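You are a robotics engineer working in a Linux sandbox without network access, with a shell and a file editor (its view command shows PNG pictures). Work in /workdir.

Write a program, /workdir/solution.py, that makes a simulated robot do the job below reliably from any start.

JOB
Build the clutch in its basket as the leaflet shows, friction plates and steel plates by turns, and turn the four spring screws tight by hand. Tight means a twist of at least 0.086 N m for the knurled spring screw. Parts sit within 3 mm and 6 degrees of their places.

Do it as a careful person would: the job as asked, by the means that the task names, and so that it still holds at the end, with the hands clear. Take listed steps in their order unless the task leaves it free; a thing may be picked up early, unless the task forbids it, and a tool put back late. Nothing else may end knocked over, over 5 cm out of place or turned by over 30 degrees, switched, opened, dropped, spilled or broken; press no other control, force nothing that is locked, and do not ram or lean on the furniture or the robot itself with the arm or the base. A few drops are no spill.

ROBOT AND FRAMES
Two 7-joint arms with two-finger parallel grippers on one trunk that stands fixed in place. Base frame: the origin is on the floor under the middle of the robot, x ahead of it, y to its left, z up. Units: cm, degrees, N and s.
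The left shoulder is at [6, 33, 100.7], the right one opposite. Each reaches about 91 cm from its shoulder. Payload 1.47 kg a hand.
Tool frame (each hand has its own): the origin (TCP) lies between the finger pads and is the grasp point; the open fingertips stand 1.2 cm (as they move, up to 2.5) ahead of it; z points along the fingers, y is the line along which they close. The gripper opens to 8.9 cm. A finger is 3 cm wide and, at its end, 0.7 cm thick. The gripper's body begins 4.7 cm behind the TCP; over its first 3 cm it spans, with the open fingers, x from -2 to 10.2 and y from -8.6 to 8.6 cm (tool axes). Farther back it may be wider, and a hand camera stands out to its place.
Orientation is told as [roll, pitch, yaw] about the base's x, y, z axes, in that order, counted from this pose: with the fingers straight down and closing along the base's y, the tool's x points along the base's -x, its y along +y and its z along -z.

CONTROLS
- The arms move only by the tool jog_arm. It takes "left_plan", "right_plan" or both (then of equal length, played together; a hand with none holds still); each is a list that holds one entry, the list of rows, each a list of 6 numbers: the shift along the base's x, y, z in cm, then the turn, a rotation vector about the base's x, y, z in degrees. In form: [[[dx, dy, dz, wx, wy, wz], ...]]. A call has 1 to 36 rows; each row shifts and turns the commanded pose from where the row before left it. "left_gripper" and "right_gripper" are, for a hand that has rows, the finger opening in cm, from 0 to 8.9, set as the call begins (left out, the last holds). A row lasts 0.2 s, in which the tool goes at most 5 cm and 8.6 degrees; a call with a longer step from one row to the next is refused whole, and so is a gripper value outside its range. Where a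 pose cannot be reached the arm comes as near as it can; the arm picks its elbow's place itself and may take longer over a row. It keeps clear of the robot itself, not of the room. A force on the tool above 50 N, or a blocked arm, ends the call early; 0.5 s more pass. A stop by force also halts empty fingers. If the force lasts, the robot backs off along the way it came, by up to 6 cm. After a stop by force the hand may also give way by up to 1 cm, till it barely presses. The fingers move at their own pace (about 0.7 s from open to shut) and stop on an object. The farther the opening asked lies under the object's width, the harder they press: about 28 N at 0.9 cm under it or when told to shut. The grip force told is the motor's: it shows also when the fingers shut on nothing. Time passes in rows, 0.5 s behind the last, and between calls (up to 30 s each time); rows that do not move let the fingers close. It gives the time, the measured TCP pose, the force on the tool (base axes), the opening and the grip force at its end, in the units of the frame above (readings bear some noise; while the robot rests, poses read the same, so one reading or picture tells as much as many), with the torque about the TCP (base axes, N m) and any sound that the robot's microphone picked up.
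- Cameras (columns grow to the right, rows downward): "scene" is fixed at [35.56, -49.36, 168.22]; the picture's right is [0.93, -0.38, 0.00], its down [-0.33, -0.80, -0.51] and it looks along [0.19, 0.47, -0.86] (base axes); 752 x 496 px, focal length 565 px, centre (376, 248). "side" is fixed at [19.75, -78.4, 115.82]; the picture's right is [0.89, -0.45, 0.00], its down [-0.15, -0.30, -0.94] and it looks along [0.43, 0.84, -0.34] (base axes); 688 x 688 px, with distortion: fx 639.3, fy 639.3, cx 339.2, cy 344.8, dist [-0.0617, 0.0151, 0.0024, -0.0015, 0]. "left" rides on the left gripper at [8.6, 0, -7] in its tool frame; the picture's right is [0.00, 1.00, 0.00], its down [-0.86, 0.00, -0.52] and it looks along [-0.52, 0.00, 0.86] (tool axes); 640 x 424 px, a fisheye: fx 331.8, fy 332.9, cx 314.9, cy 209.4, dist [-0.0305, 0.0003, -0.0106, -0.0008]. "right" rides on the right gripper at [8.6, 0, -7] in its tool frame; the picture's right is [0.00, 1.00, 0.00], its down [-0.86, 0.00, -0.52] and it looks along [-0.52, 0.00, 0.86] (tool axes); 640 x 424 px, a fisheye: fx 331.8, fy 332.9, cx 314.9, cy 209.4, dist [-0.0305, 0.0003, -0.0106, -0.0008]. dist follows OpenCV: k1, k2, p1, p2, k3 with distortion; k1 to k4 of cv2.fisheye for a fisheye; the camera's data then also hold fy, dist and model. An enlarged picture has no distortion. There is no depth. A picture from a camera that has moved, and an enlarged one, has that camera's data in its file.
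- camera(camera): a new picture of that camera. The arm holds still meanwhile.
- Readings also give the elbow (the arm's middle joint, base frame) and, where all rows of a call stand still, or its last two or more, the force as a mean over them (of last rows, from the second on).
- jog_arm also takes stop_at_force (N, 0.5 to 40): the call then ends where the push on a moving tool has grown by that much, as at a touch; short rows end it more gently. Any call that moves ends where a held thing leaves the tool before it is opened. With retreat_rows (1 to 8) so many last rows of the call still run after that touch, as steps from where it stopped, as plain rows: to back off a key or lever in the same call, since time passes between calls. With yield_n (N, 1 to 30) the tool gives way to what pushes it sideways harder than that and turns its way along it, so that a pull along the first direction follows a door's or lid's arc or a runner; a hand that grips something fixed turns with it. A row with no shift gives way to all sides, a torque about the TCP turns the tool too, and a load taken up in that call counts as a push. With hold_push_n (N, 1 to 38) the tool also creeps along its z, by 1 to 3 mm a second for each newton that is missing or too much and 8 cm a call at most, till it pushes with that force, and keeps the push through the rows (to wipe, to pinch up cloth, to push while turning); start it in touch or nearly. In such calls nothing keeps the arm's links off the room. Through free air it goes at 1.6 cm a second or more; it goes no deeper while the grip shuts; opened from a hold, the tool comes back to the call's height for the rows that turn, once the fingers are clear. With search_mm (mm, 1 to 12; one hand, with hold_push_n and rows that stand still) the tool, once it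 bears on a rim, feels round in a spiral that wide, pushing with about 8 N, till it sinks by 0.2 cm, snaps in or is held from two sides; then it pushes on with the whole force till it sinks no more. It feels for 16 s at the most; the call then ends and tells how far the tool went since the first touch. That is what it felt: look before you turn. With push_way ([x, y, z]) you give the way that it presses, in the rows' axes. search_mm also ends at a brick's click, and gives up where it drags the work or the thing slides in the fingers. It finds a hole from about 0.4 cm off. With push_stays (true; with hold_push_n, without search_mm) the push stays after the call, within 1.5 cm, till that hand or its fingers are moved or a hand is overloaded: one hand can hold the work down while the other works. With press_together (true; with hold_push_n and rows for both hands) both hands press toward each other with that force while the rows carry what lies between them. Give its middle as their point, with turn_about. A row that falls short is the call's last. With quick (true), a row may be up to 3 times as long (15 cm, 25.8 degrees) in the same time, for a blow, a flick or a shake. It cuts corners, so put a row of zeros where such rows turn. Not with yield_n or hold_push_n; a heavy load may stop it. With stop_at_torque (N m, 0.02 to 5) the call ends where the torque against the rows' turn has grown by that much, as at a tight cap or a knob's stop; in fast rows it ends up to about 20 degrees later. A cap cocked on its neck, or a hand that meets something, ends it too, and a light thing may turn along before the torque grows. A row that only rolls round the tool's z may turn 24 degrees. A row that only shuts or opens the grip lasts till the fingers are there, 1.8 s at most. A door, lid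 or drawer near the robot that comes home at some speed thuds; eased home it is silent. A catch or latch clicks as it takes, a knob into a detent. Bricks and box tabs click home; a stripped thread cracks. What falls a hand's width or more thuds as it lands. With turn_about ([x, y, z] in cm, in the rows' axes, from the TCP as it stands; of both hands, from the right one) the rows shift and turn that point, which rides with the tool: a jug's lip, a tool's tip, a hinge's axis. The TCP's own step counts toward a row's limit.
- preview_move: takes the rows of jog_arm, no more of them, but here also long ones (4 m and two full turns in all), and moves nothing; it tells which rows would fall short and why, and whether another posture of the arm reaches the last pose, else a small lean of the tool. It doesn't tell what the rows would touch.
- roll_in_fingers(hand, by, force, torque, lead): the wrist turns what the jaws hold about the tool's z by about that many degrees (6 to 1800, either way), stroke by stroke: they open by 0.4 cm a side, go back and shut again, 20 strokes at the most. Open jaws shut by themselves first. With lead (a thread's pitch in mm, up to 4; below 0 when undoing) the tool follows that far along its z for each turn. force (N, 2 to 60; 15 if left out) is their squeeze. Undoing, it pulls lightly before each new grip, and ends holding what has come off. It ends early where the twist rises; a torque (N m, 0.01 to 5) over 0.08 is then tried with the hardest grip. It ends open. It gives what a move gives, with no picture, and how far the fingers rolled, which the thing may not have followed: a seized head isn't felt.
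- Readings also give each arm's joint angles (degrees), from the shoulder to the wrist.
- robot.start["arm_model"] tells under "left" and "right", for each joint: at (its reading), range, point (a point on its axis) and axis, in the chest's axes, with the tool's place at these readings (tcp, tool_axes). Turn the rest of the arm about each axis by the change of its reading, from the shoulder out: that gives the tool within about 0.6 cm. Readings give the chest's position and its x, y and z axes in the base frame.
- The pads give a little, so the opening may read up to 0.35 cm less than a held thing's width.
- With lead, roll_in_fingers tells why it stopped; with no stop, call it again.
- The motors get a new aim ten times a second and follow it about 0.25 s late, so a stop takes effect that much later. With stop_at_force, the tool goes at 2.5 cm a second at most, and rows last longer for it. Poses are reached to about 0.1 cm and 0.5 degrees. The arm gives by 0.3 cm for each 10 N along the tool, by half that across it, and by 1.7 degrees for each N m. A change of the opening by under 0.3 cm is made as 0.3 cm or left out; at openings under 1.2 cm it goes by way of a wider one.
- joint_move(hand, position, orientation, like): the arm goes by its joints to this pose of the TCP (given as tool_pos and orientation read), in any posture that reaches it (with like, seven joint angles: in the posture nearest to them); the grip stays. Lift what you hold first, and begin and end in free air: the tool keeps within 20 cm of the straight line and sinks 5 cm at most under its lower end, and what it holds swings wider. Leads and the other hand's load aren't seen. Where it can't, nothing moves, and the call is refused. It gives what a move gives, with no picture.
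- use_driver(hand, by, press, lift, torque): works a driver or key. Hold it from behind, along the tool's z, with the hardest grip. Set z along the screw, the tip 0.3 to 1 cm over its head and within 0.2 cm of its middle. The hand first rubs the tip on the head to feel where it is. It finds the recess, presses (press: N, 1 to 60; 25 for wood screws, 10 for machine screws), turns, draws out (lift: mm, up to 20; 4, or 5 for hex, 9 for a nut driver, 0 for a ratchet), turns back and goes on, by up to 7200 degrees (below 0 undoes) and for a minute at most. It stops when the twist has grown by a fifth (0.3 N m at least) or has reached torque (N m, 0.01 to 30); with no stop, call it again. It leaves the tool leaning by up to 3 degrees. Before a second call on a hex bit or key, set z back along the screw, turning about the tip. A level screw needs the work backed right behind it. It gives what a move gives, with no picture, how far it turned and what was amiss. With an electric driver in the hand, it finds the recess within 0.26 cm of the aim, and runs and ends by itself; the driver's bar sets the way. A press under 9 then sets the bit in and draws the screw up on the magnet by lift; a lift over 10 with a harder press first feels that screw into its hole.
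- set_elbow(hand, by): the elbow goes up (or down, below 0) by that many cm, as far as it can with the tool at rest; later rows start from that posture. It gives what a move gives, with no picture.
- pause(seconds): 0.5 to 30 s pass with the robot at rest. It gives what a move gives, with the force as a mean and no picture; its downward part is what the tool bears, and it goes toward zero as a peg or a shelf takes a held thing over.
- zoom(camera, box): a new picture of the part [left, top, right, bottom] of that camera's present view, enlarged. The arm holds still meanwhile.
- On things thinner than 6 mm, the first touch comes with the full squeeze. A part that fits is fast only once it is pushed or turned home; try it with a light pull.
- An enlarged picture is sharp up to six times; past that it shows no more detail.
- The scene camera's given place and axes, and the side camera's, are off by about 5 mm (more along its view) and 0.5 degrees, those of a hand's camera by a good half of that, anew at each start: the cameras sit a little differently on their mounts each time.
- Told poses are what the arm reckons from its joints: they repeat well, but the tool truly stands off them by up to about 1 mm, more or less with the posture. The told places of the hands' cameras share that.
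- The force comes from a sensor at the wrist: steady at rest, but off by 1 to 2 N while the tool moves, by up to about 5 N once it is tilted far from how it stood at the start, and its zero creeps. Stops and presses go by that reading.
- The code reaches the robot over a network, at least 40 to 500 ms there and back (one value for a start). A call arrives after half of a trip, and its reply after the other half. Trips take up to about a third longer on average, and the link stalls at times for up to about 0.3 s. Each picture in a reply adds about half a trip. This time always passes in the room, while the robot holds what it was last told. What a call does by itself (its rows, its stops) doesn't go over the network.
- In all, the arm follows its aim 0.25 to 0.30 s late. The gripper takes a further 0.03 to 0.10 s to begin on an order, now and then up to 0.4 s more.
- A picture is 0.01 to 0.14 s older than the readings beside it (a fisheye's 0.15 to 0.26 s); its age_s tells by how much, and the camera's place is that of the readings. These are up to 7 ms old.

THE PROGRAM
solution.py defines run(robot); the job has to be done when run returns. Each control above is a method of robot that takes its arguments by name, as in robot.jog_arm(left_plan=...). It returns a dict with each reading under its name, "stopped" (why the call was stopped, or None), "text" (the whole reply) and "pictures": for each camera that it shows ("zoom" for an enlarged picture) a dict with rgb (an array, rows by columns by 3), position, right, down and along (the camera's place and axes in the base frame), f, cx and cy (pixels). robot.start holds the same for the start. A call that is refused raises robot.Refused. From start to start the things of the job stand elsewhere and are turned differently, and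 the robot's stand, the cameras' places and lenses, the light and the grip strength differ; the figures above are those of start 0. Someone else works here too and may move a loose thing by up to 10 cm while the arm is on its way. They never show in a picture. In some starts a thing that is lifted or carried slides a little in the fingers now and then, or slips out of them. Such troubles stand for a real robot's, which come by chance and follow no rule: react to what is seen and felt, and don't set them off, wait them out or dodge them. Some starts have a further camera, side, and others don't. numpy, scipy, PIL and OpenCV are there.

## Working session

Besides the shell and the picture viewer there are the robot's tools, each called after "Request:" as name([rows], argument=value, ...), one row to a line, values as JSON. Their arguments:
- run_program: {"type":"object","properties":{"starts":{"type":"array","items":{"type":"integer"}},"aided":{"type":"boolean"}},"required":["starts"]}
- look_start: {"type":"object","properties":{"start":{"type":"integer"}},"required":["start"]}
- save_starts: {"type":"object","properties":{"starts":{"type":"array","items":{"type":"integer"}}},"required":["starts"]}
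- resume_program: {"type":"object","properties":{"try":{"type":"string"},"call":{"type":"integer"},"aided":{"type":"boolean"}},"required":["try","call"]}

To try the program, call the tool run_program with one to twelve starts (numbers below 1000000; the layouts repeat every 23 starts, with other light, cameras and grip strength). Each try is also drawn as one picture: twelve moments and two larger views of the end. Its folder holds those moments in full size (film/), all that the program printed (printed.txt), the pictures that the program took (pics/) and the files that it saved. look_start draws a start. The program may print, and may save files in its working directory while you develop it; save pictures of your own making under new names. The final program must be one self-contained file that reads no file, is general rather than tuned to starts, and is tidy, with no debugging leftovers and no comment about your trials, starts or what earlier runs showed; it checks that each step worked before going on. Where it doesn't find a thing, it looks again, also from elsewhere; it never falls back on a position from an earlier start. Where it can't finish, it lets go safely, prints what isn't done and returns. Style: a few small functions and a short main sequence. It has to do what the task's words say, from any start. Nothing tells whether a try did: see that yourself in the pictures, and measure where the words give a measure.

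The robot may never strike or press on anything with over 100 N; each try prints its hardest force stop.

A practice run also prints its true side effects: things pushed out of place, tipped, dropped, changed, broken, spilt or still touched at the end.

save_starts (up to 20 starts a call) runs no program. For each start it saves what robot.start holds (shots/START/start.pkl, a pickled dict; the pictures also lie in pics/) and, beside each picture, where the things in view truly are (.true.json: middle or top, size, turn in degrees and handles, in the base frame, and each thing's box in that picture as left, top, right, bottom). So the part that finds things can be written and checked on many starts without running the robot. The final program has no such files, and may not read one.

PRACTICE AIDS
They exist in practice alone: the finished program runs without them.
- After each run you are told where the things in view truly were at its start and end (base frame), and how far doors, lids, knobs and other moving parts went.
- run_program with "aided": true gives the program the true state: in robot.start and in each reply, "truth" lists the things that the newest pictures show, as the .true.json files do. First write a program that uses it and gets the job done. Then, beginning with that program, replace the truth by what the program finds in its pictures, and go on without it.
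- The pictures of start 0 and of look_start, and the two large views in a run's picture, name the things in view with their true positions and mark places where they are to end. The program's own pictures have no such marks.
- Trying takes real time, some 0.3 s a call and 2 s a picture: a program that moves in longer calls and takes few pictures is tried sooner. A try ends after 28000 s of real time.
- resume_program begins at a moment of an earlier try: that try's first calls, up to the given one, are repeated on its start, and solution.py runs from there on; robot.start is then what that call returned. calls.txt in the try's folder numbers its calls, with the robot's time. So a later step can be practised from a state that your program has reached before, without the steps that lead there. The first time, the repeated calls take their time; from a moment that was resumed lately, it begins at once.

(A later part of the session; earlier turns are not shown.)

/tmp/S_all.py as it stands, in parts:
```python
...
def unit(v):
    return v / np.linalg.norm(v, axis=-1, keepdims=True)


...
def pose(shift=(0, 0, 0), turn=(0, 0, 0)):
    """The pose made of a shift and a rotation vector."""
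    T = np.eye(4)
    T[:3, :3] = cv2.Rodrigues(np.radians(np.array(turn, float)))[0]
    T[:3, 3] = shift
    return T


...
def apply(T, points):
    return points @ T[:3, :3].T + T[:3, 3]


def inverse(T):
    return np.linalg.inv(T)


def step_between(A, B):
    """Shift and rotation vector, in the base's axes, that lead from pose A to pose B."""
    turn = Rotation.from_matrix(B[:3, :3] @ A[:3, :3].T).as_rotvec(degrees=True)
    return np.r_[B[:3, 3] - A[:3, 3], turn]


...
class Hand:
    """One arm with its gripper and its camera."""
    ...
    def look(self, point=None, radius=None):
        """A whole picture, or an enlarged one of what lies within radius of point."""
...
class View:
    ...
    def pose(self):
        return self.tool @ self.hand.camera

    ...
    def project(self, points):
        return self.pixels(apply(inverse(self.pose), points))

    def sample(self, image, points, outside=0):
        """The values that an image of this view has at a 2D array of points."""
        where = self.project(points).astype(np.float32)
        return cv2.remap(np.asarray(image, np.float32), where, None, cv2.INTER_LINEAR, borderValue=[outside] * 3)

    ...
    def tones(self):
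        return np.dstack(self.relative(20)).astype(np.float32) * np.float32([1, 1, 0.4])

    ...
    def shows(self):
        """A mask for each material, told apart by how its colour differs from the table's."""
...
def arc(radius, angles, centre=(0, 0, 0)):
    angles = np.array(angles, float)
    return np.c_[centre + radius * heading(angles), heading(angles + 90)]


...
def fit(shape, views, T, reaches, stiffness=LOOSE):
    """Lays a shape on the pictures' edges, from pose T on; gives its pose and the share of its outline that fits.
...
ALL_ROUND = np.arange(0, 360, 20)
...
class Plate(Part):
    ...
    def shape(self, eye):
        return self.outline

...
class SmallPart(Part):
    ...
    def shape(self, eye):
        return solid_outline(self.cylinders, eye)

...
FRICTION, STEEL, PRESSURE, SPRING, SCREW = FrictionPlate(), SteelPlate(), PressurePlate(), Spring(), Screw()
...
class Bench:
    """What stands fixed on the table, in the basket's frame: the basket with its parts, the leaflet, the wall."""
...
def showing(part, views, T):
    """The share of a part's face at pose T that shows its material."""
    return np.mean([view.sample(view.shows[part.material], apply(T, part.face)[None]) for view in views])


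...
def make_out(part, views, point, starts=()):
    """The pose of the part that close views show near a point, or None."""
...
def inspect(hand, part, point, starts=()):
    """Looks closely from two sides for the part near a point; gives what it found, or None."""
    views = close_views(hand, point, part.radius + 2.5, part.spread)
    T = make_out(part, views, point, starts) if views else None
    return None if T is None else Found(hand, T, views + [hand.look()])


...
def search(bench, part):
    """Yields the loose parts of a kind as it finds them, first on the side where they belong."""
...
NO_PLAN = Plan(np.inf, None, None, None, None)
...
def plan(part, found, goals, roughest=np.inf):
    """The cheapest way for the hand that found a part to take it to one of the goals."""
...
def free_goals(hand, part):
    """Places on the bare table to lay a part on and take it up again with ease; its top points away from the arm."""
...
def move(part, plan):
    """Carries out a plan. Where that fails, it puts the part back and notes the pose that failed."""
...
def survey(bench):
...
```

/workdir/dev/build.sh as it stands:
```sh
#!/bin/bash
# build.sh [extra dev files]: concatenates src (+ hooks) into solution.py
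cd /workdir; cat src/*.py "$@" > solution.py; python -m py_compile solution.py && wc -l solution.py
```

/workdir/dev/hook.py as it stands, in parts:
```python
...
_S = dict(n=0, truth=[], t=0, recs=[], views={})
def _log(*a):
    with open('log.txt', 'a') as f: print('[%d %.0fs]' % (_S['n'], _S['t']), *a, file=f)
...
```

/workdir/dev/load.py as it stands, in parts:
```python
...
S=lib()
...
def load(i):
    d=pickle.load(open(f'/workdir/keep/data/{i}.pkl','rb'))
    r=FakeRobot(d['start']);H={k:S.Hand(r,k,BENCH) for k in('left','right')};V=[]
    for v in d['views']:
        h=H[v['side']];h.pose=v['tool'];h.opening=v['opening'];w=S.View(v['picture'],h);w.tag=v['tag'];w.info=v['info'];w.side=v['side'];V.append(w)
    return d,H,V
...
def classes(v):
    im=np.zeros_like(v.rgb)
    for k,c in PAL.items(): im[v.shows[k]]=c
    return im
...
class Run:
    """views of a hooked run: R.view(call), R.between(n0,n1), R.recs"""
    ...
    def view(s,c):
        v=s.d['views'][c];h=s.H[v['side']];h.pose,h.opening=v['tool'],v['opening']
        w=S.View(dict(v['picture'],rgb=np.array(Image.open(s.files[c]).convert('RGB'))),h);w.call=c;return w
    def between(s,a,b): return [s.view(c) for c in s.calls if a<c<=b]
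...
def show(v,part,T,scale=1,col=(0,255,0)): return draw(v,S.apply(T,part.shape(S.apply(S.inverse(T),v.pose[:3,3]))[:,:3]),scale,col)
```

```bash
cd /workdir; f(){ awk -F'[][ ]' -v a=$2 -v b=$3 '$2>=a && $2<=b' runs/$1/log.txt | cut -c1-175; echo; }; f 038_start58 69 135; f 038_start67 66 112; f 038_start60 100 118; f 038_start60 260 345 | grep -v "swing miss"; f 038_start66 165 195
```

```text
[69 165s] inspect r steel plate q1.00 s1.00 [ 49.16 -18.05  75.35] tilt 0 err [-0.04 -0.05 -0.15] true tilt 0 0.7s
[69 165s] plan r total 4.7 grip 1.0 crowd 1.1 w6.56 lean 7 goal [0.   0.   5.76] 0.3s
[71 170s]   reach_for q0.94 s0.83 [ 49.16 -18.05  75.35] tilt 0 err [-0.04 -0.05 -0.15] true tilt 0 out [0. 0. 0.]
[72 174s]   lower off 0.19 F [-1.3  0.1  4.2] j [  4.  16.  14. 138. -14.  21.  24.]
[75 178s]   refit q0.79 s0.76 moved [-0.02 -0.01 -0.07 -0.22  0.6  -0.14] [ 49.13 -18.03  79.74] tilt 1 err [-0.07 -0.03 -0.16] true tilt 0
[75 178s]   carry from [ -8.03 -30.26   5.59] min [ -8.03 -30.26   5.59] max [ 1.1  -1.86  9.39] rows 15 first out 0
[77 183s]   refit q0.76 s0.57 moved [-0.01  0.    0.03 -0.07  0.21  0.02] [59.   13.97 84.05] tilt 0 err [-0.   -0.03 -0.15] true tilt 1
[79 189s]   lower off 0.02 F [ 0.1  0.8 -0.1] j [ 36.  56.  13.  61. -17.  61.  51.]
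[87 202s] inspect r steel plate q0.69 s1.00 [58.97 13.97 78.08] tilt 1 err [-0.03  0.07  0.08] true tilt 0 1.2s
[87 202s] plan r none direct 0.1s
[96 223s] inspect l steel plate q0.83 s1.00 [59.06 13.88 77.9 ] tilt 1 err [ 0.06 -0.02 -0.1 ] true tilt 0 0.7s
[96 223s] plan l none direct 0.1s
[96 223s] choose TROUBLE no steel plate is to be seen where it can be gripped
[103 235s] inspect l steel plate q0.82 s1.00 [59.06 13.88 77.91] tilt 1 err [ 0.06 -0.02 -0.09] true tilt 0 1.2s
[106 240s] candidates friction plate [[52.0, 55.0], [49.0, 40.0]]
[113 251s] inspect l friction plate q0.94 s0.77 [51.57 54.56 75.42] tilt 0 err [ 0.07 -0.04 -0.08] true tilt 0 0.7s
[113 251s] plan l total 1.3 grip 0.0 crowd 0.0 w6.72 lean 0 goal [0.  0.  5.6] 0.5s
[116 257s]   reach_for q0.86 s0.73 [51.57 54.56 75.42] tilt 0 err [ 0.07 -0.04 -0.08] true tilt 0 out [0. 0. 0.]
[117 262s]   lower off 0.11 F [-0.2 -0.2  0.7] j [-43.  26.  18. 120. -13.  36. -23.]
[120 266s]   refit q0.69 s0.66 moved [ 0.05  0.07 -0.19 -0.01  2.13  0.43] [51.62 54.54 80.11] tilt 2 err [ 0.12 -0.06 -0.19] true tilt 0
[120 266s]   carry from [-5.93 38.43  5.79] min [-5.93  2.72  5.79] max [ 1.4  38.43  9.06] rows 15 first out 0
[123 272s]   refit q0.74 s0.66 moved [-0.02 -0.01  0.02  0.1  -0.07  0.05] [59.05 14.03 83.83] tilt 0 err [ 0.05 -0.07 -0.17] true tilt 2
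[125 275s]    jog_arm ["stopped in row 5 (left hand): the force on the tool changed by as much as was asked; the commanded pose now lies on the row's line, as far along as the
[126 276s]    jog_arm ["stopped in row 2 (left hand): the force on the tool changed by as much as was asked; the commanded pose now lies on the row's line, as far along as the
[126 276s]   lower off 2.10 F [-0.3 -0.6  0.5] j [  5.  30.  17. 102. -10.  52.  12.]
[134 289s] inspect l friction plate q0.90 s0.76 [59.   13.96 78.1 ] tilt 0 err [ 0.   -0.04 -0.1 ] true tilt 0 1.2s

[68 169s] inspect r steel plate q1.00 s1.00 [ 47.8  -20.44  75.46] tilt 0 err [-0.    0.06 -0.04] true tilt 0 0.7s
[68 169s] plan r total 5.4 grip 1.0 crowd 1.1 w6.56 lean 7 goal [0.   0.   5.76] 0.3s
[70 174s]   reach_for q0.97 s0.90 [ 47.8  -20.44  75.46] tilt 0 err [-0.    0.06 -0.04] true tilt 0 out [0. 0. 0.]
[71 178s]   lower off 0.06 F [0.4 0.  1.3] j [  0.  19.  16. 128.  -5.  41.  19.]
[74 182s] refit TROUBLE the steel plate is not in the hand as it should be
[74 182s] pick TROUBLE the steel plate is not in the hand as it should be
[75 186s]   lower off 0.05 F [ 0.2  0.1 -0.1] j [  0.  19.  16. 129.  -5.  40.  19.]
[75 186s] put_back
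[82 199s] inspect r steel plate q0.62 s0.19 ('NONE at', array([58.93, 14.05, 77.99])) 1.3s
[90 222s]    joint_move []
[91 222s] inspect l steel plate q0.61 s0.18 ('NONE at', array([58.98, 13.99, 77.9 ])) 1.2s
[94 233s] candidates steel plate [[48.0, -20.0], [48.0, -5.0]]
[100 241s] inspect r steel plate q1.00 s1.00 [ 47.83 -20.42  75.46] tilt 0 err [ 0.03  0.08 -0.04] true tilt 0 0.7s
[100 241s] plan r total 8.3 grip 1.0 crowd 3.0 w6.56 lean 7 goal [0.   0.   5.76] 0.3s
[108 263s] inspect l steel plate q1.00 s1.00 [ 47.79 -20.45  75.37] tilt 0 err [-0.01  0.05 -0.13] true tilt 0 0.7s
[108 263s] plan l total 2.9 grip 0.0 crowd 0.0 w6.56 lean 0 goal [0.  0.  5.6] 0.2s
[111 271s]   reach_for q0.97 s0.90 [ 47.79 -20.45  75.37] tilt 0 err [-0.01  0.05 -0.13] true tilt 0 out [0. 0. 0.]
[112 276s]   lower off 0.04 F [0.2 0.  0.2] j [  44.   56.   13.   66.  -12.   59. -121.]

[100 257s]   lower off 0.07 F [-0.2 -0.1  0.3] j [ -6.  19.  -1. 129.   0.  32. -11.]
[103 261s]   refit q0.76 s0.62 moved [ 0.03 -0.04 -0.26 -0.35  0.16 -0.22] [52.32 38.93 80.22] tilt 0 err [0.02 0.03 0.02] true tilt 0
[103 261s]   carry from [-9.92 32.92  5.95] min [-9.92  3.09  5.95] max [ 0.39 32.92  9.13] rows 12 first out 0
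[105 266s]   refit q0.75 s0.61 moved [-0.   -0.    0.01 -0.06  0.01 -0.01] [64.01  3.97 84.01] tilt 0 err [ 0.01 -0.03  0.01] true tilt 0
[107 273s]   lower off 0.22 F [-1.5  0.2  3.1] j [21. 45.  8. 78. -7. 57.  9.]
[108 274s]    jog_arm ['stopped in row 1 (left hand): the held thing left the tool; the commanded pose is now the measured one']
[115 287s] inspect l friction plate q0.85 s0.76 [64.1   4.06 78.26] tilt 0 err [-0.    0.06  0.06] true tilt 0 1.2s
[118 298s] candidates steel plate [[55.0, -32.0]]

[260 633s]    jog_arm ['stopped in row 7 (right hand): the held thing left the tool; the commanded pose is now the measured one']
[260 633s] swing TROUBLE the arm was stopped on its way
[260 633s] place TROUBLE the arm was stopped on its way
[260 633s] put_back
[266 645s] inspect r spring q0.45 s-1.00 ('NONE at', array([65.92,  2.02, 80.74])) 1.0s
[273 667s] inspect l spring q0.50 s0.03 ('NONE at', array([65.89,  2.07, 80.72])) 0.9s
[276 677s] candidates spring [[69.0, -12.0], [69.0, -24.0], [70.0, 10.0], [43.0, -21.0], [69.0, -1.0]]
[282 688s] inspect r spring q0.56 s0.90 [ 68.57 -11.4   74.75] tilt 0 err [-0.03  0.   -0.15] true tilt 90 1.3s
[282 688s] plan r total 1.9 grip 0.6 crowd 0.0 w1.75 lean 12 goal [ 1.91 -1.91  7.  ] 2.1s
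[284 696s]   reach_for q0.51 s0.79 [ 68.57 -11.4   74.75] tilt 0 err [-0.03  0.   -0.15] true tilt 90 out [0. 0. 0.]
[285 702s]   lower off 0.06 F [-0.2 -0.5  0.2] j [20. 43. -1. 91.  0. 34.  2.]
[286 703s] pick TROUBLE the grip on the spring is 2.19 cm wide
[286 703s] put_back
[293 717s] inspect r spring q0.47 s-1.00 ('NONE at', array([65.92,  2.02, 80.74])) 0.9s
[301 740s] inspect l spring q0.48 s-1.00 ('NONE at', array([65.89,  2.07, 80.72])) 1.0s
[304 750s] candidates spring [[68.0, -12.0], [69.0, -24.0], [71.0, 10.0], [66.0, -3.0], [43.0, -21.0]]
[310 762s] inspect r spring q0.60 s0.94 [ 68.63 -11.45  74.93] tilt 0 err [ 0.03 -0.15  0.03] true tilt 90 1.4s
[310 762s] plan r total 2.3 grip 0.0 crowd 0.0 w1.75 lean 0 goal [ 1.91 -1.91  7.  ] 2.3s
[312 772s]   reach_for q0.52 s0.77 [ 68.63 -11.45  74.93] tilt 0 err [ 0.03 -0.15  0.03] true tilt 90 out [0. 0. 0.]
[313 778s]   lower off 0.10 F [ 0.2 -0.2  0.5] j [ 13.  51.   8.  73.  -8.  56. -67.]
[314 780s] pick TROUBLE the grip on the spring is 0.0 cm wide
[314 780s] put_back
[320 794s] inspect r spring q0.48 s-1.00 ('NONE at', array([65.92,  2.02, 80.74])) 1.0s
[327 816s] inspect l spring q0.48 s-1.00 ('NONE at', array([65.89,  2.07, 80.72])) 1.0s
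[330 826s] candidates spring [[68.0, -12.0], [69.0, -24.0], [70.0, 10.0], [43.0, -14.0], [69.0, 5.0]]
[336 838s] inspect r spring q0.60 s0.96 [ 67.95 -11.2   74.8 ] tilt 89 err [-0.05  0.   -0.1 ] true tilt 90 1.3s
[336 838s] plan r total 3.5 grip 1.0 crowd 0.0 w1.75 lean 90 goal [ 1.91 -1.91  7.  ] 0.3s
[338 846s]   reach_for q0.68 s1.00 [ 67.95 -11.2   74.8 ] tilt 89 err [-0.05  0.   -0.1 ] true tilt 90 out [0. 0. 0.]
[339 852s]   lower off 0.08 F [ 0.3 -0.4  0.2] j [ 24.  50.  -9.  77.   7.  54. 104.]
[341 856s]   carry from [  3.32 -14.44   5.64] min [ -4.17 -14.44   5.64] max [ 3.32 -1.72 13.9 ] rows 38 first out 0

[166 400s]    joint_move []
[168 400s] inspect l friction plate q0.97 s0.75 [29.03 30.57 75.54] tilt 0 err [ 0.03 -0.03  0.04] true tilt 0 0.9s
[168 400s] plan l none direct 0.3s
[176 424s] inspect r friction plate q0.99 s0.75 [28.99 30.54 75.43] tilt 0 err [-0.01 -0.06 -0.07] true tilt 0 0.8s
[176 424s] plan r total 3.2 grip 1.0 crowd 0.1 w6.72 lean 7 goal [0.   0.   5.89] 0.4s
[177 426s]    jog_arm ['right hand out of reach, approached as far as the arm can: row 2 (row 2: the arm would meet the other arm; short by 0.3 cm and 0.0 degrees)']
[178 427s]    jog_arm ['right hand out of reach, approached as far as the arm can: row 1 (row 1: the arm would meet the other arm; short by 0.8 cm and 8.0 degrees)']
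[178 427s] swing TROUBLE the arm fell short
[178 427s] reach_for TROUBLE the arm fell short
[183 437s] inspect r friction plate q0.70 s0.00 ('NONE at', array([38.97, 13.98, 78.72])) 1.0s
[191 460s] inspect l friction plate q0.70 s0.00 ('NONE at', array([39.  , 13.96, 78.8 ])) 1.1s
[193 464s] candidates friction plate []
[195 468s] candidates friction plate []
```

```bash
cd /workdir; cp -r runs/038_start60 runs/034_start45 keep/runs/; cat > /tmp/b.py <<'E'
from load import *
rows=[]
for name,calls in (('038_start60',(282,310)),('034_start45',(241,278))):
    R=Run(name);ims=[]
    for r in R.recs:
        if r[0]=='inspect' and r[2] in calls:
            for v in R.between(r[1],r[2])[:2]:
                c=v.project(r[5][:3,3]).astype(int);im=show(v,S.SPRING,r[5],1);m=np.dstack([v.shows['dark']*np.uint8(255)]*3)
                f=lambda a:cv2.getRectSubPix(a,(330,330),(float(c[0]),float(c[1])))
                ims.append(np.vstack([cv2.resize(f(im),(220,220)),cv2.resize(f(m),(220,220))]))
    rows.append(np.hstack(ims))
R=Run('038_start67');r=[r for r in R.recs if r[0]=='refit!'][0];v=R.view(74);T=v.tool@r[3][0]
for reaches in ((0.15,0.1,0.08),(0.5,0.3,0.2,0.12,0.08)):
    F,q=S.fit(S.STEEL.shape,[v],T,reaches,S.PINCHED);print(q,S.showing(S.STEEL,[v],F),S.step_between(T,F))
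im=show(v,S.STEEL,F,1);cl=classes(v)
Image.fromarray(np.hstack([np.vstack(rows),np.vstack([cv2.resize(im,(440,440)),cv2.resize(cl,(440,440))])])).save('/tmp/o.png')
E
dev/py /tmp/b.py
```

```text
0.6217948717948718 0.28485578 [ 0.09  0.02  0.04 -0.22 -1.51  0.07]
0.6153846153846154 0.28485578 [ 0.09  0.02  0.04 -0.24 -1.57  0.05]
```

View /tmp/o.png

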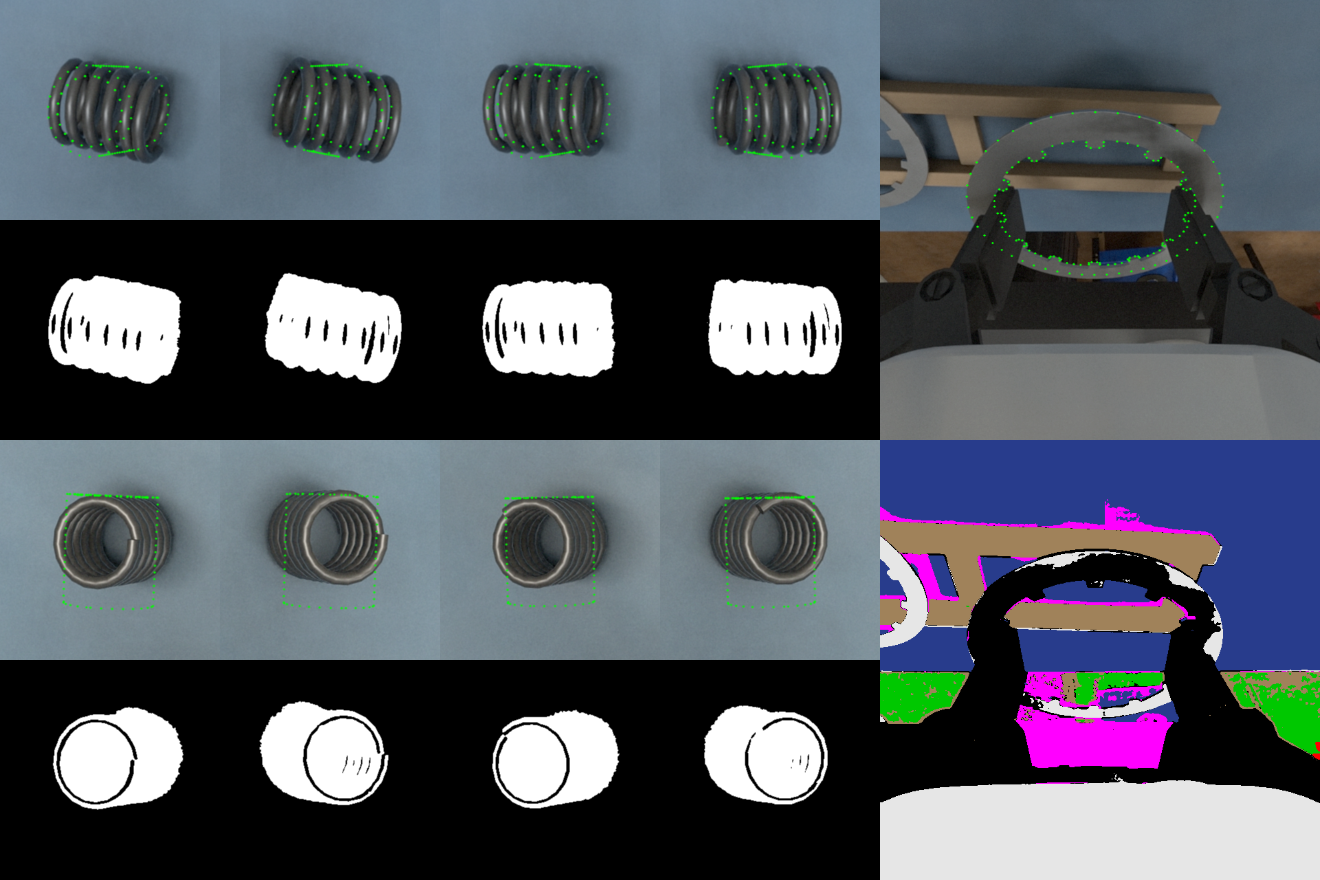

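```bash
cd /workdir; cat > dev/springs.py <<'E'
"""cache standing / lying fits of all spring inspections on the bench"""
from load import *
out=[];half=int(sys.argv[1])
names=sorted(glob.glob('runs/03[478]_start*'))+['keep/runs/032_start22','keep/runs/033_start30','keep/runs/028_start20']
for name in names[half::2]:
    try: R=Run(name)
    except Exception as e: print(name,e);continue
    if len(R.files)<len(R.calls): continue
    for r in R.recs:
        if r[0]!='inspect' or r[3]!='spring' or r[4][2]>78.5: continue
        cs=[c for c in R.calls if r[1]<c<=r[2] and R.d['views'][c]['picture'].get('model')!='fisheye'][:2]
        if len(cs)<2: continue
        tr=[t for t in R.d['views'][cs[0]]['truth'] if t['name']=='clutch spring' and np.linalg.norm(np.array(t['centre'])[:2]-r[4][:2])<2.5]
        if not tr: continue
        vs=[R.view(c) for c in cs];got=[];bf=S.best_fit
        def spy(shape,views,starts,reaches):
            got.extend(S.fit(shape,views,T,reaches,st) for T,st in starts);return max(got,key=lambda f:f[1])
        S.best_fit=spy;S.make_out(S.SPRING,vs,r[4]);S.best_fit=bf
        if got: out.append(dict(run=name,calls=cs,truth=tr[0],fits=got,point=r[4]))
pickle.dump(out,open(f'/workdir/keep/springs{half}.pkl','wb'));print(len(out),sum(60<o['truth'].get('tilt',0)<120 for o in out))
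E
dev/py dev/springs.py 0 & dev/py dev/springs.py 1; wait
```

```text
keep/runs/032_start22 [Errno 2] No such file or directory: 'keep/runs/032_start22/pics/000_left.json'
72 3
73 0
```

```bash
cd /workdir; cat > /tmp/x.py <<'E'

def _run(robot):
    bench = Bench(); bench.hands = [Hand(robot, side, bench) for side in ("left", "right")]; survey(bench)
    rng = np.random.default_rng(int(abs(bench.hands[0].table_colour.sum())))
    found = next(search(bench, SPRING)); hand = found.hand; goals = free_goals(hand, SPRING)
    for k in range(9):
        try:
            p = NO_PLAN
            for j in rng.permutation(len(goals))[:8]:
                c, g = goals[j]; p = plan(SPRING, found, [(c, g @ pose(turn=X * rng.uniform(-15, 15)))])
                if p.hand: break
            if not p.hand: break
            move(SPRING, p)
        except Trouble as e: _log('T', e)
        hand.look()
        c = [np.array(t['centre']) for t in _S['truth'] if t['name'] == 'clutch spring']
        at = min(c, key=lambda c: np.linalg.norm(c - hand.pose[:3, 3]))
        found = inspect(hand, SPRING, at + [.3, -.2, .4]) or next(search(bench, SPRING))
        if found.hand is not hand: break
E
dev/build.sh dev/hook.py /tmp/x.py
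```

```text
1384 solution.py
```

Request:
run_program(starts=[45,60,47,29], aided=true)

```text
start 45: the program ran to its end; ended at 509 s after 185 calls; force stops 0; side effects: none; picture: runs/039_start45/film.png
truly, at the start (base frame, cm): brown friction plate middle [48.9, 31.9, 75.5], turned -87.0 degrees; plain steel plate middle [46.7, -7.2, 75.5], turned -76.0 degrees; brown friction plate middle [48.2, 47.3, 75.5], turned -69.0 degrees; plain steel plate middle [47.5, -22.2, 75.5], turned -54.0 degrees; brown friction plate middle [65.0, 33.3, 75.5], turned -54.0 degrees; red pressure plate middle [65.4, 57.4, 75.9], turned 14.0 degrees; clutch spring middle [60.9, -1.2, 75.1], turned -123.0 degrees; clutch spring middle [64.1, -11.6, 75.1], turned -19.0 degrees; clutch spring middle [61.1, -7.0, 75.1], turned -61.0 degrees; clutch spring middle [61.7, -20.0, 75.1], turned 56.0 degrees; knurled spring screw middle [70.2, -0.7, 75.0], turned -3.0 degrees; knurled spring screw middle [83.4, -12.0, 75.0], turned -10.0 degrees; knurled spring screw middle [76.0, -13.5, 75.0], turned -29.0 degrees; knurled spring screw middle [76.0, -22.6, 75.0], turned -26.0 degrees; wooden plate rest middle [47.1, -14.7, 74.7], turned -87.0 degrees; wooden plate rest middle [48.6, 39.6, 74.7], turned -87.0 degrees
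truly, at the end (base frame, cm): brown friction plate middle [48.9, 31.9, 75.5], turned -87.0 degrees; plain steel plate middle [46.7, -7.2, 75.5], turned -76.0 degrees; brown friction plate middle [48.2, 47.3, 75.5], turned -69.0 degrees; plain steel plate middle [47.5, -22.2, 75.5], turned -54.0 degrees; brown friction plate middle [65.0, 33.3, 75.5], turned -54.0 degrees; red pressure plate middle [65.4, 57.4, 75.9], turned 14.0 degrees; clutch spring middle [58.0, -25.6, 74.9], turned 55.0 degrees; clutch spring middle [64.1, -11.6, 75.1], turned -19.0 degrees; clutch spring middle [61.1, -7.0, 75.1], turned -61.0 degrees; clutch spring middle [61.7, -20.0, 75.1], turned 56.0 degrees; knurled spring screw middle [70.2, -0.7, 75.0], turned -3.0 degrees; knurled spring screw middle [83.4, -12.0, 75.0], turned -10.0 degrees; knurled spring screw middle [76.0, -13.5, 75.0], turned -29.0 degrees; knurled spring screw middle [76.0, -22.6, 75.0], turned -26.0 degrees; wooden plate rest middle [47.1, -14.7, 74.7], turned -87.0 degrees; drilled screw block middle [69.5, -13.0, 75.1], turned -90.0 degrees

start 60: the program ran to its end; ended at 567 s after 199 calls; force stops 0; side effects: none; picture: runs/039_start60/film.png
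truly, at the start (base frame, cm): brown friction plate middle [52.2, 23.5, 75.5], turned -91.0 degrees; plain steel plate middle [58.3, -17.4, 75.5], turned -92.0 degrees; brown friction plate middle [52.3, 38.9, 75.5], turned -73.0 degrees; plain steel plate middle [54.9, -32.0, 75.5], turned -70.0 degrees; brown friction plate middle [70.0, 23.3, 75.5], turned -54.0 degrees; red pressure plate middle [69.3, 34.7, 76.4], turned 2.0 degrees; clutch spring middle [69.2, -12.0, 75.1], turned -96.0 degrees; clutch spring middle [67.7, -19.2, 75.1], turned 140.0 degrees; clutch spring middle [69.1, -24.0, 75.1], turned -97.0 degrees; clutch spring middle [67.4, -31.2, 75.1], turned -1.0 degrees; knurled spring screw middle [75.2, -9.4, 75.0], turned -104.0 degrees; knurled spring screw middle [74.5, -20.8, 76.0], turned -90.0 degrees; knurled spring screw middle [83.3, -23.6, 75.0], turned -65.0 degrees; knurled spring screw middle [73.5, -36.2, 75.0], turned -85.0 degrees; wooden plate rest middle [56.6, -24.7, 74.7], turned -103.0 degrees; wooden plate rest middle [52.2, 31.2, 74.7], turned -91.0 degrees
truly, at the end (base frame, cm): brown friction plate middle [52.2, 23.5, 75.5], turned -91.0 degrees; plain steel plate middle [58.3, -17.4, 75.5], turned -92.0 degrees; brown friction plate middle [52.3, 38.9, 75.5], turned -73.0 degrees; plain steel plate middle [54.9, -32.0, 75.5], turned -70.0 degrees; brown friction plate middle [70.0, 23.3, 75.5], turned -54.0 degrees; red pressure plate middle [69.3, 34.7, 76.4], turned 2.0 degrees; clutch spring middle [48.5, 1.6, 74.9], turned -179.0 degrees; clutch spring middle [67.7, -19.2, 75.1], turned 140.0 degrees; clutch spring middle [69.1, -24.0, 75.1], turned -97.0 degrees; clutch spring middle [67.4, -31.2, 75.1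], turned -1.0 degrees; knurled spring screw middle [75.2, -9.4, 75.0], turned -104.0 degrees; knurled spring screw middle [74.5, -20.8, 76.0], turned -90.0 degrees; knurled spring screw middle [83.3, -23.6, 75.0], turned -65.0 degrees; knurled spring screw middle [73.5, -36.2, 75.0], turned -85.0 degrees; wooden plate rest middle [56.6, -24.7, 74.7], turned -103.0 degrees; wooden plate rest middle [52.2, 31.2, 74.7], turned -91.0 degrees

start 47: the program ran to its end; ended at 550 s after 188 calls; force stops 0; side effects: none; picture: runs/039_start47/film.png
truly, at the start (base frame, cm): brown friction plate middle [50.4, 30.9, 75.5], turned -90.0 degrees; plain steel plate middle [49.5, -3.9, 75.5], turned -82.0 degrees; brown friction plate middle [50.4, 46.3, 75.5], turned -72.0 degrees; plain steel plate middle [48.7, -18.8, 75.5], turned -60.0 degrees; brown friction plate middle [65.0, 33.3, 75.5], turned -54.0 degrees; red pressure plate middle [61.7, 55.3, 76.0], turned 164.0 degrees; clutch spring middle [68.3, -1.2, 75.1], turned 73.0 degrees; clutch spring middle [60.3, -5.7, 75.1], turned -174.0 degrees; clutch spring middle [61.3, -14.9, 75.1], turned -117.0 degrees; clutch spring middle [61.9, -20.3, 75.1], turned -113.0 degrees; knurled spring screw middle [59.4, 1.0, 75.0], turned -38.0 degrees; knurled spring screw middle [79.5, -13.0, 75.0], turned 84.0 degrees; knurled spring screw middle [66.7, -5.9, 75.0], turned -53.0 degrees; knurled spring screw middle [74.9, -18.8, 75.0], turned -7.0 degrees; wooden plate rest middle [49.1, -11.3, 74.7], turned -93.0 degrees; wooden plate rest middle [50.4, 38.6, 74.7], turned -90.0 degrees
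truly, at the end (base frame, cm): brown friction plate middle [50.4, 30.9, 75.5], turned -90.0 degrees; plain steel plate middle [49.5, -3.9, 75.5], turned -82.0 degrees; brown friction plate middle [50.4, 46.3, 75.5], turned -72.0 degrees; plain steel plate middle [48.7, -18.8, 75.5], turned -60.0 degrees; brown friction plate middle [65.0, 33.3, 75.5], turned -54.0 degrees; red pressure plate middle [61.7, 55.3, 76.0], turned 164.0 degrees; clutch spring middle [57.7, -39.4, 74.9], turned -137.0 degrees; clutch spring middle [60.3, -5.7, 75.1], turned -174.0 degrees; clutch spring middle [61.3, -14.9, 75.1], turned -117.0 degrees; clutch spring middle [61.9, -20.3, 75.1], turned -113.0 degrees; knurled spring screw middle [59.4, 1.0, 75.0], turned -38.0 degrees; knurled spring screw middle [79.5, -13.0, 75.0], turned 84.0 degrees; knurled spring screw middle [66.7, -5.9, 75.0], turned -53.0 degrees; knurled spring screw middle [74.9, -18.8, 75.0], turned -7.0 degrees; wooden plate rest middle [49.1, -11.3, 74.7], turned -93.0 degrees; drilled screw block middle [69.5, -13.0, 75.1], turned -90.0 degrees

start 29: the program ran to its end; ended at 455 s after 177 calls; force stops 0; side effects: none; picture: runs/039_start29/film.png
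truly, at the start (base frame, cm): brown friction plate middle [55.6, 17.7, 75.5], turned -86.0 degrees; plain steel plate middle [56.6, -24.2, 75.5], turned -86.0 degrees; brown friction plate middle [54.5, 33.0, 75.5], turned -68.0 degrees; plain steel plate middle [54.7, -39.1, 75.5], turned -64.0 degrees; brown friction plate middle [70.0, 18.2, 75.5], turned -54.0 degrees; red pressure plate middle [64.6, 27.8, 76.2], turned -159.0 degrees; clutch spring middle [61.8, -13.8, 75.1], turned -106.0 degrees; clutch spring middle [75.4, -14.8, 75.1], turned 56.0 degrees; clutch spring middle [70.1, -22.9, 75.1], turned 12.0 degrees; clutch spring middle [66.1, -39.8, 75.1], turned -37.0 degrees; knurled spring screw middle [74.5, -21.4, 76.0], turned -90.0 degrees; knurled spring screw middle [70.8, -16.1, 75.0], turned 114.0 degrees; knurled spring screw middle [74.5, -30.2, 76.0], turned -90.0 degrees; knurled spring screw middle [87.2, -35.8, 75.0], turned -101.0 degrees; wooden plate rest middle [55.6, -31.7, 74.7], turned -97.0 degrees; wooden plate rest middle [55.0, 25.4, 74.7], turned -86.0 degrees
truly, at the end (base frame, cm): brown friction plate middle [55.6, 17.7, 75.5], turned -86.0 degrees; plain steel plate middle [56.6, -24.2, 75.5], turned -86.0 degrees; brown friction plate middle [54.5, 33.0, 75.5], turned -68.0 degrees; plain steel plate middle [54.7, -39.1, 75.5], turned -64.0 degrees; brown friction plate middle [70.0, 18.2, 75.5], turned -54.0 degrees; red pressure plate middle [64.6, 27.8, 76.2], turned -159.0 degrees; clutch spring middle [61.8, -13.8, 75.1], turned -106.0 degrees; clutch spring middle [75.4, -14.8, 75.1], turned 56.0 degrees; clutch spring middle [70.1, -22.9, 75.1], turned 12.0 degrees; clutch spring middle [52.7, -55.8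, 74.9], turned 133.0 degrees; knurled spring screw middle [74.5, -21.4, 76.0], turned -90.0 degrees; knurled spring screw middle [70.8, -16.1, 75.0], turned 114.0 degrees; knurled spring screw middle [74.5, -30.2, 76.0], turned -90.0 degrees; knurled spring screw middle [87.2, -35.8, 75.0], turned -101.0 degrees; wooden plate rest middle [55.6, -31.7, 74.7], turned -97.0 degrees; drilled screw block middle [74.5, -28.0, 75.1], turned -90.0 degrees
```

```bash
cd /workdir; dev/build.sh dev/hook.py; sed -i "s#runs/03\[478\]_start#runs/03[4789]_start#; s#'keep/runs/032_start22',##" dev/springs.py; grep -h "inspect\|TROUB" runs/039_*/log.txt | cut -c1-120 | awk '{print $6,$7,$12,$13,$(NF-1)}' | paste - - - - ; dev/py dev/springs.py 0 & dev/py dev/springs.py 1; wait
```

```text
1365 solution.py
q0.76 s0.56 tilt 0 0	q0.60 s0.95 90 err 90	q0.60 s0.93 90 err 90	q0.56 s0.84 0 err 90
spring has   been	q0.63 s0.92 90 err 90	spring did   come	q0.57 s0.91 0 err 90
spring has   been	q0.56 s0.90 0 err 90	spring has   been	q0.59 s0.91 0 err 90
grip on cm wide cm	q0.60 s0.94 tilt 89 90	q0.58 s0.88 tilt 91 90	q0.68 s0.57 0 err 0
q0.57 s0.87 tilt 0 90	grip on cm wide cm	q0.56 s0.83 ] tilt 90	grip on cm wide cm
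q0.60 s0.89 tilt 96 90	q0.57 s0.86 tilt 0 90	grip on cm wide cm	q0.62 s1.00 tilt 91 90
q0.58 s0.86 tilt 91 90	q0.62 s0.92 tilt 90 90	q0.55 s0.89 tilt 90 90	q0.62 s0.97 tilt 90 90
q0.80 s0.58 0 err 0	spring has   been	q0.73 s0.59 0 err 0	q0.61 s0.90 tilt 96 90
q0.54 s0.89 tilt 90 90	q0.52 s0.99 tilt 90 90	q0.55 s0.94 tilt 90 90	q0.55 s0.84 tilt 0 90
spring has   been	q0.53 s0.80 tilt 0 90	grip on cm wide cm	q0.34 s-1.00 -40.7, 79.8])) 79.8]))
q0.56 s0.54 tilt 106 90	spring has   been	q0.52 s0.87 tilt 90 90	q0.74 s0.65 tilt 0 0
q0.57 s0.96 tilt 90 90	q0.55 s0.87 0 err 90	q0.69 s0.51 tilt 0 180	q0.65 s0.94 90 err 90
q0.54 s0.43 tilt 95 90	grip on cm wide cm	q0.65 s0.96 90 err 90	q0.64 s0.98 tilt 90 90
q0.60 s0.90 ] tilt 90	q0.58 s0.87 tilt 90 90		
91 20
94 17
```

```bash
cd /workdir; cat > dev/springs2.py <<'E'
from load import *
globals().update({k:v for k,v in S.__dict__.items() if not k.startswith('__')})
half=int(sys.argv[1]);D=pickle.load(open(f'keep/springs{half}.pkl','rb'));RR={}
COIL=np.vstack([arc(.8,range(0,360,8),Z*z) for z in np.linspace(-1,1,21)])
def grain(views,T,rows,facing):
    a=b=0;u=[]
    for v in views:
        P=apply(T,rows[:,:3]);t=rows[:,3:]@T[:3,:3].T;ray=unit(v.pose[:3,3]-P);n=unit(np.cross(t,ray));t2=np.cross(ray,n)
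        out=np.cross(t,T[:3,2]);keep=(out*ray).sum(1)>facing
        g=v.tones[...,2]
        f=lambda d:(v.sample(g,(P+.03*d)[None])-v.sample(g,(P-.03*d)[None]))[0][keep]
        A,B=f(n)**2,f(t2)**2;a+=A.sum();b+=B.sum();u.append((A-B)/(A+B+.015**2))
    u=np.concatenate(u)
    return (a/(a+b+1e-9),u.mean() if len(u) else 0)
def edgy(views,T):
    u=[]
    for v in views:
        rows=SPRING.shape(apply(inverse(T),v.pose[:3,3]));P=apply(T,rows[:,:3]);t=rows[:,3:]@T[:3,:3].T;ray=unit(v.pose[:3,3]-P);n=unit(np.cross(t,ray));t2=np.cross(ray,n)
        g=v.tones[...,2];P=P[None]+np.linspace(-.06,.06,7)[:,None,None]*n
        f=lambda d:((v.sample(g,P+.03*d)-v.sample(g,P-.03*d))**2).mean(0)
        A,B=f(n),f(t2);u.append((A-B)/(A+B+.015**2))
    return np.concatenate(u).mean()
def iou(views,T):
    r=[]
    for v in views:
        m=np.zeros(v.rgb.shape[:2],np.uint8);P=np.vstack([arc(.88,ALL_ROUND,Z*z)[:,:3] for z in(-1.05,1.05)])
        cv2.fillConvexPoly(m,cv2.convexHull(v.project(apply(T,P)).astype(np.int32)),1);near=cv2.dilate(m,np.ones((41,41)))>0
        d=v.closed&near;r.append((d&(m>0)).sum()/(d|(m>0)).sum())
    return np.mean(r)
for o in D:
    if o['run'] not in RR: RR={o['run']:Run(o['run'])}
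    vs=[RR[o['run']].view(c) for c in o['calls']]
    for v in vs: v.closed=cv2.morphologyEx(v.shows['dark'].astype('uint8'),cv2.MORPH_CLOSE,np.ones((11,11)))>0
    o['F']=np.array([[q,showing(SPRING,vs,T),*grain(vs,T,COIL,-2),*grain(vs,T,COIL,.1),edgy(vs,T),iou(vs,T)] for T,q in o['fits']])
pickle.dump(D,open(f'keep/springsF{half}.pkl','wb'))
E
dev/py dev/springs2.py 0 & dev/py dev/springs2.py 1; wait; cat > /tmp/b.py <<'E'
from load import *
D=sum((pickle.load(open(f'keep/springsF{h}.pkl','rb')) for h in(0,1)),[])
D=[o for o in D if o['F'][:,0].max()>.45]
def ev(name,w):
    M={0:[],1:[]};E=[]
    for o in D:
        ly=np.array([abs(T[2,2])<.7 for T,q in o['fits']]);s=o['F']@w;t=int(60<o['truth'].get('tilt',0)<120)
        M[t].append(s[ly==t].max()-s[ly!=t].max());T=o['fits'][s.argmax()][0];E.append(np.linalg.norm((T[:3,3]-o['truth']['centre'])[:2]))
    print('%-22s'%name,'stand',np.sort(M[0])[[0,1,2,5,70]],'lying',np.sort(M[1])[[0,1,2,5,18]],'xy',np.percentile(E,[50,95,100]))
N=['q','show','gA','gAu','gO','gOu','edgy','iou'];I=np.eye(8)
for n,w in zip(N,I): ev(n,w)
for n,w in list(zip(N,I))[1:]: ev('q+'+n,w+I[0])
ev('q+show+gAu',I[0]+I[3]+.3*I[1]);ev('q+iou+gAu',I[0]+I[3]+I[7]);ev('q+iou+edgy',I[0]+I[6]+I[7])
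E
dev/py /tmp/b.py
```

```text
q                      stand [-0.05 -0.03  0.    0.11  0.23] lying [-0.07 -0.05 -0.04 -0.03  0.03] xy [0.07 0.19 0.32]
show                   stand [-0.21 -0.21 -0.2  -0.19 -0.11] lying [-0.08 -0.07 -0.03  0.01  0.07] xy [0.18 0.31 0.44]
gA                     stand [0.03 0.14 0.15 0.16 0.19] lying [0.04 0.05 0.05 0.06 0.1 ] xy [0.07 0.16 0.23]
gAu                    stand [0.21 0.22 0.23 0.24 0.28] lying [0.08 0.08 0.09 0.1  0.14] xy [0.07 0.17 0.23]
gO                     stand [0.24 0.26 0.26 0.27 0.3 ] lying [0.08 0.08 0.08 0.11 0.17] xy [0.07 0.16 0.26]
gOu                    stand [0.37 0.37 0.38 0.39 0.45] lying [0.18 0.19 0.22 0.24 0.32] xy [0.07 0.17 0.23]
edgy                   stand [0.36 0.37 0.39 0.4  0.46] lying [0.17 0.18 0.19 0.21 0.26] xy [0.07 0.17 0.23]
iou                    stand [0.03 0.03 0.05 0.06 0.1 ] lying [0.06 0.06 0.07 0.09 0.13] xy [0.07 0.17 0.23]
q+show                 stand [0.   0.   0.02 0.03 0.18] lying [-0.15 -0.11 -0.07 -0.01  0.08] xy [0.07 0.17 0.23]
q+gA                   stand [0.22 0.23 0.23 0.29 0.47] lying [-0.04 -0.03  0.02  0.05  0.16] xy [0.07 0.17 0.23]
q+gAu                  stand [0.3  0.31 0.32 0.4  0.55] lying [0.   0.04 0.07 0.1  0.19] xy [0.07 0.17 0.23]
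q+gO                   stand [0.31 0.32 0.33 0.42 0.58] lying [0.04 0.05 0.06 0.11 0.16] xy [0.07 0.17 0.23]
q+gOu                  stand [0.45 0.46 0.48 0.58 0.72] lying [0.16 0.19 0.2  0.23 0.33] xy [0.07 0.17 0.23]
q+edgy                 stand [0.39 0.42 0.44 0.57 0.71] lying [0.1  0.11 0.14 0.19 0.29] xy [0.07 0.17 0.23]
q+iou                  stand [0.13 0.15 0.16 0.23 0.37] lying [-0.02 -0.01  0.02  0.06  0.16] xy [0.07 0.17 0.23]
q+show+gAu             stand [0.29 0.3  0.32 0.39 0.52] lying [-0.01  0.01  0.06  0.09  0.2 ] xy [0.07 0.17 0.23]
q+iou+gAu              stand [0.39 0.42 0.42 0.5  0.66] lying [0.06 0.1  0.13 0.21 0.32] xy [0.07 0.17 0.23]
q+iou+edgy             stand [0.57 0.59 0.64 0.66 0.84] lying [0.16 0.17 0.21 0.3  0.44] xy [0.07 0.17 0.23]
```

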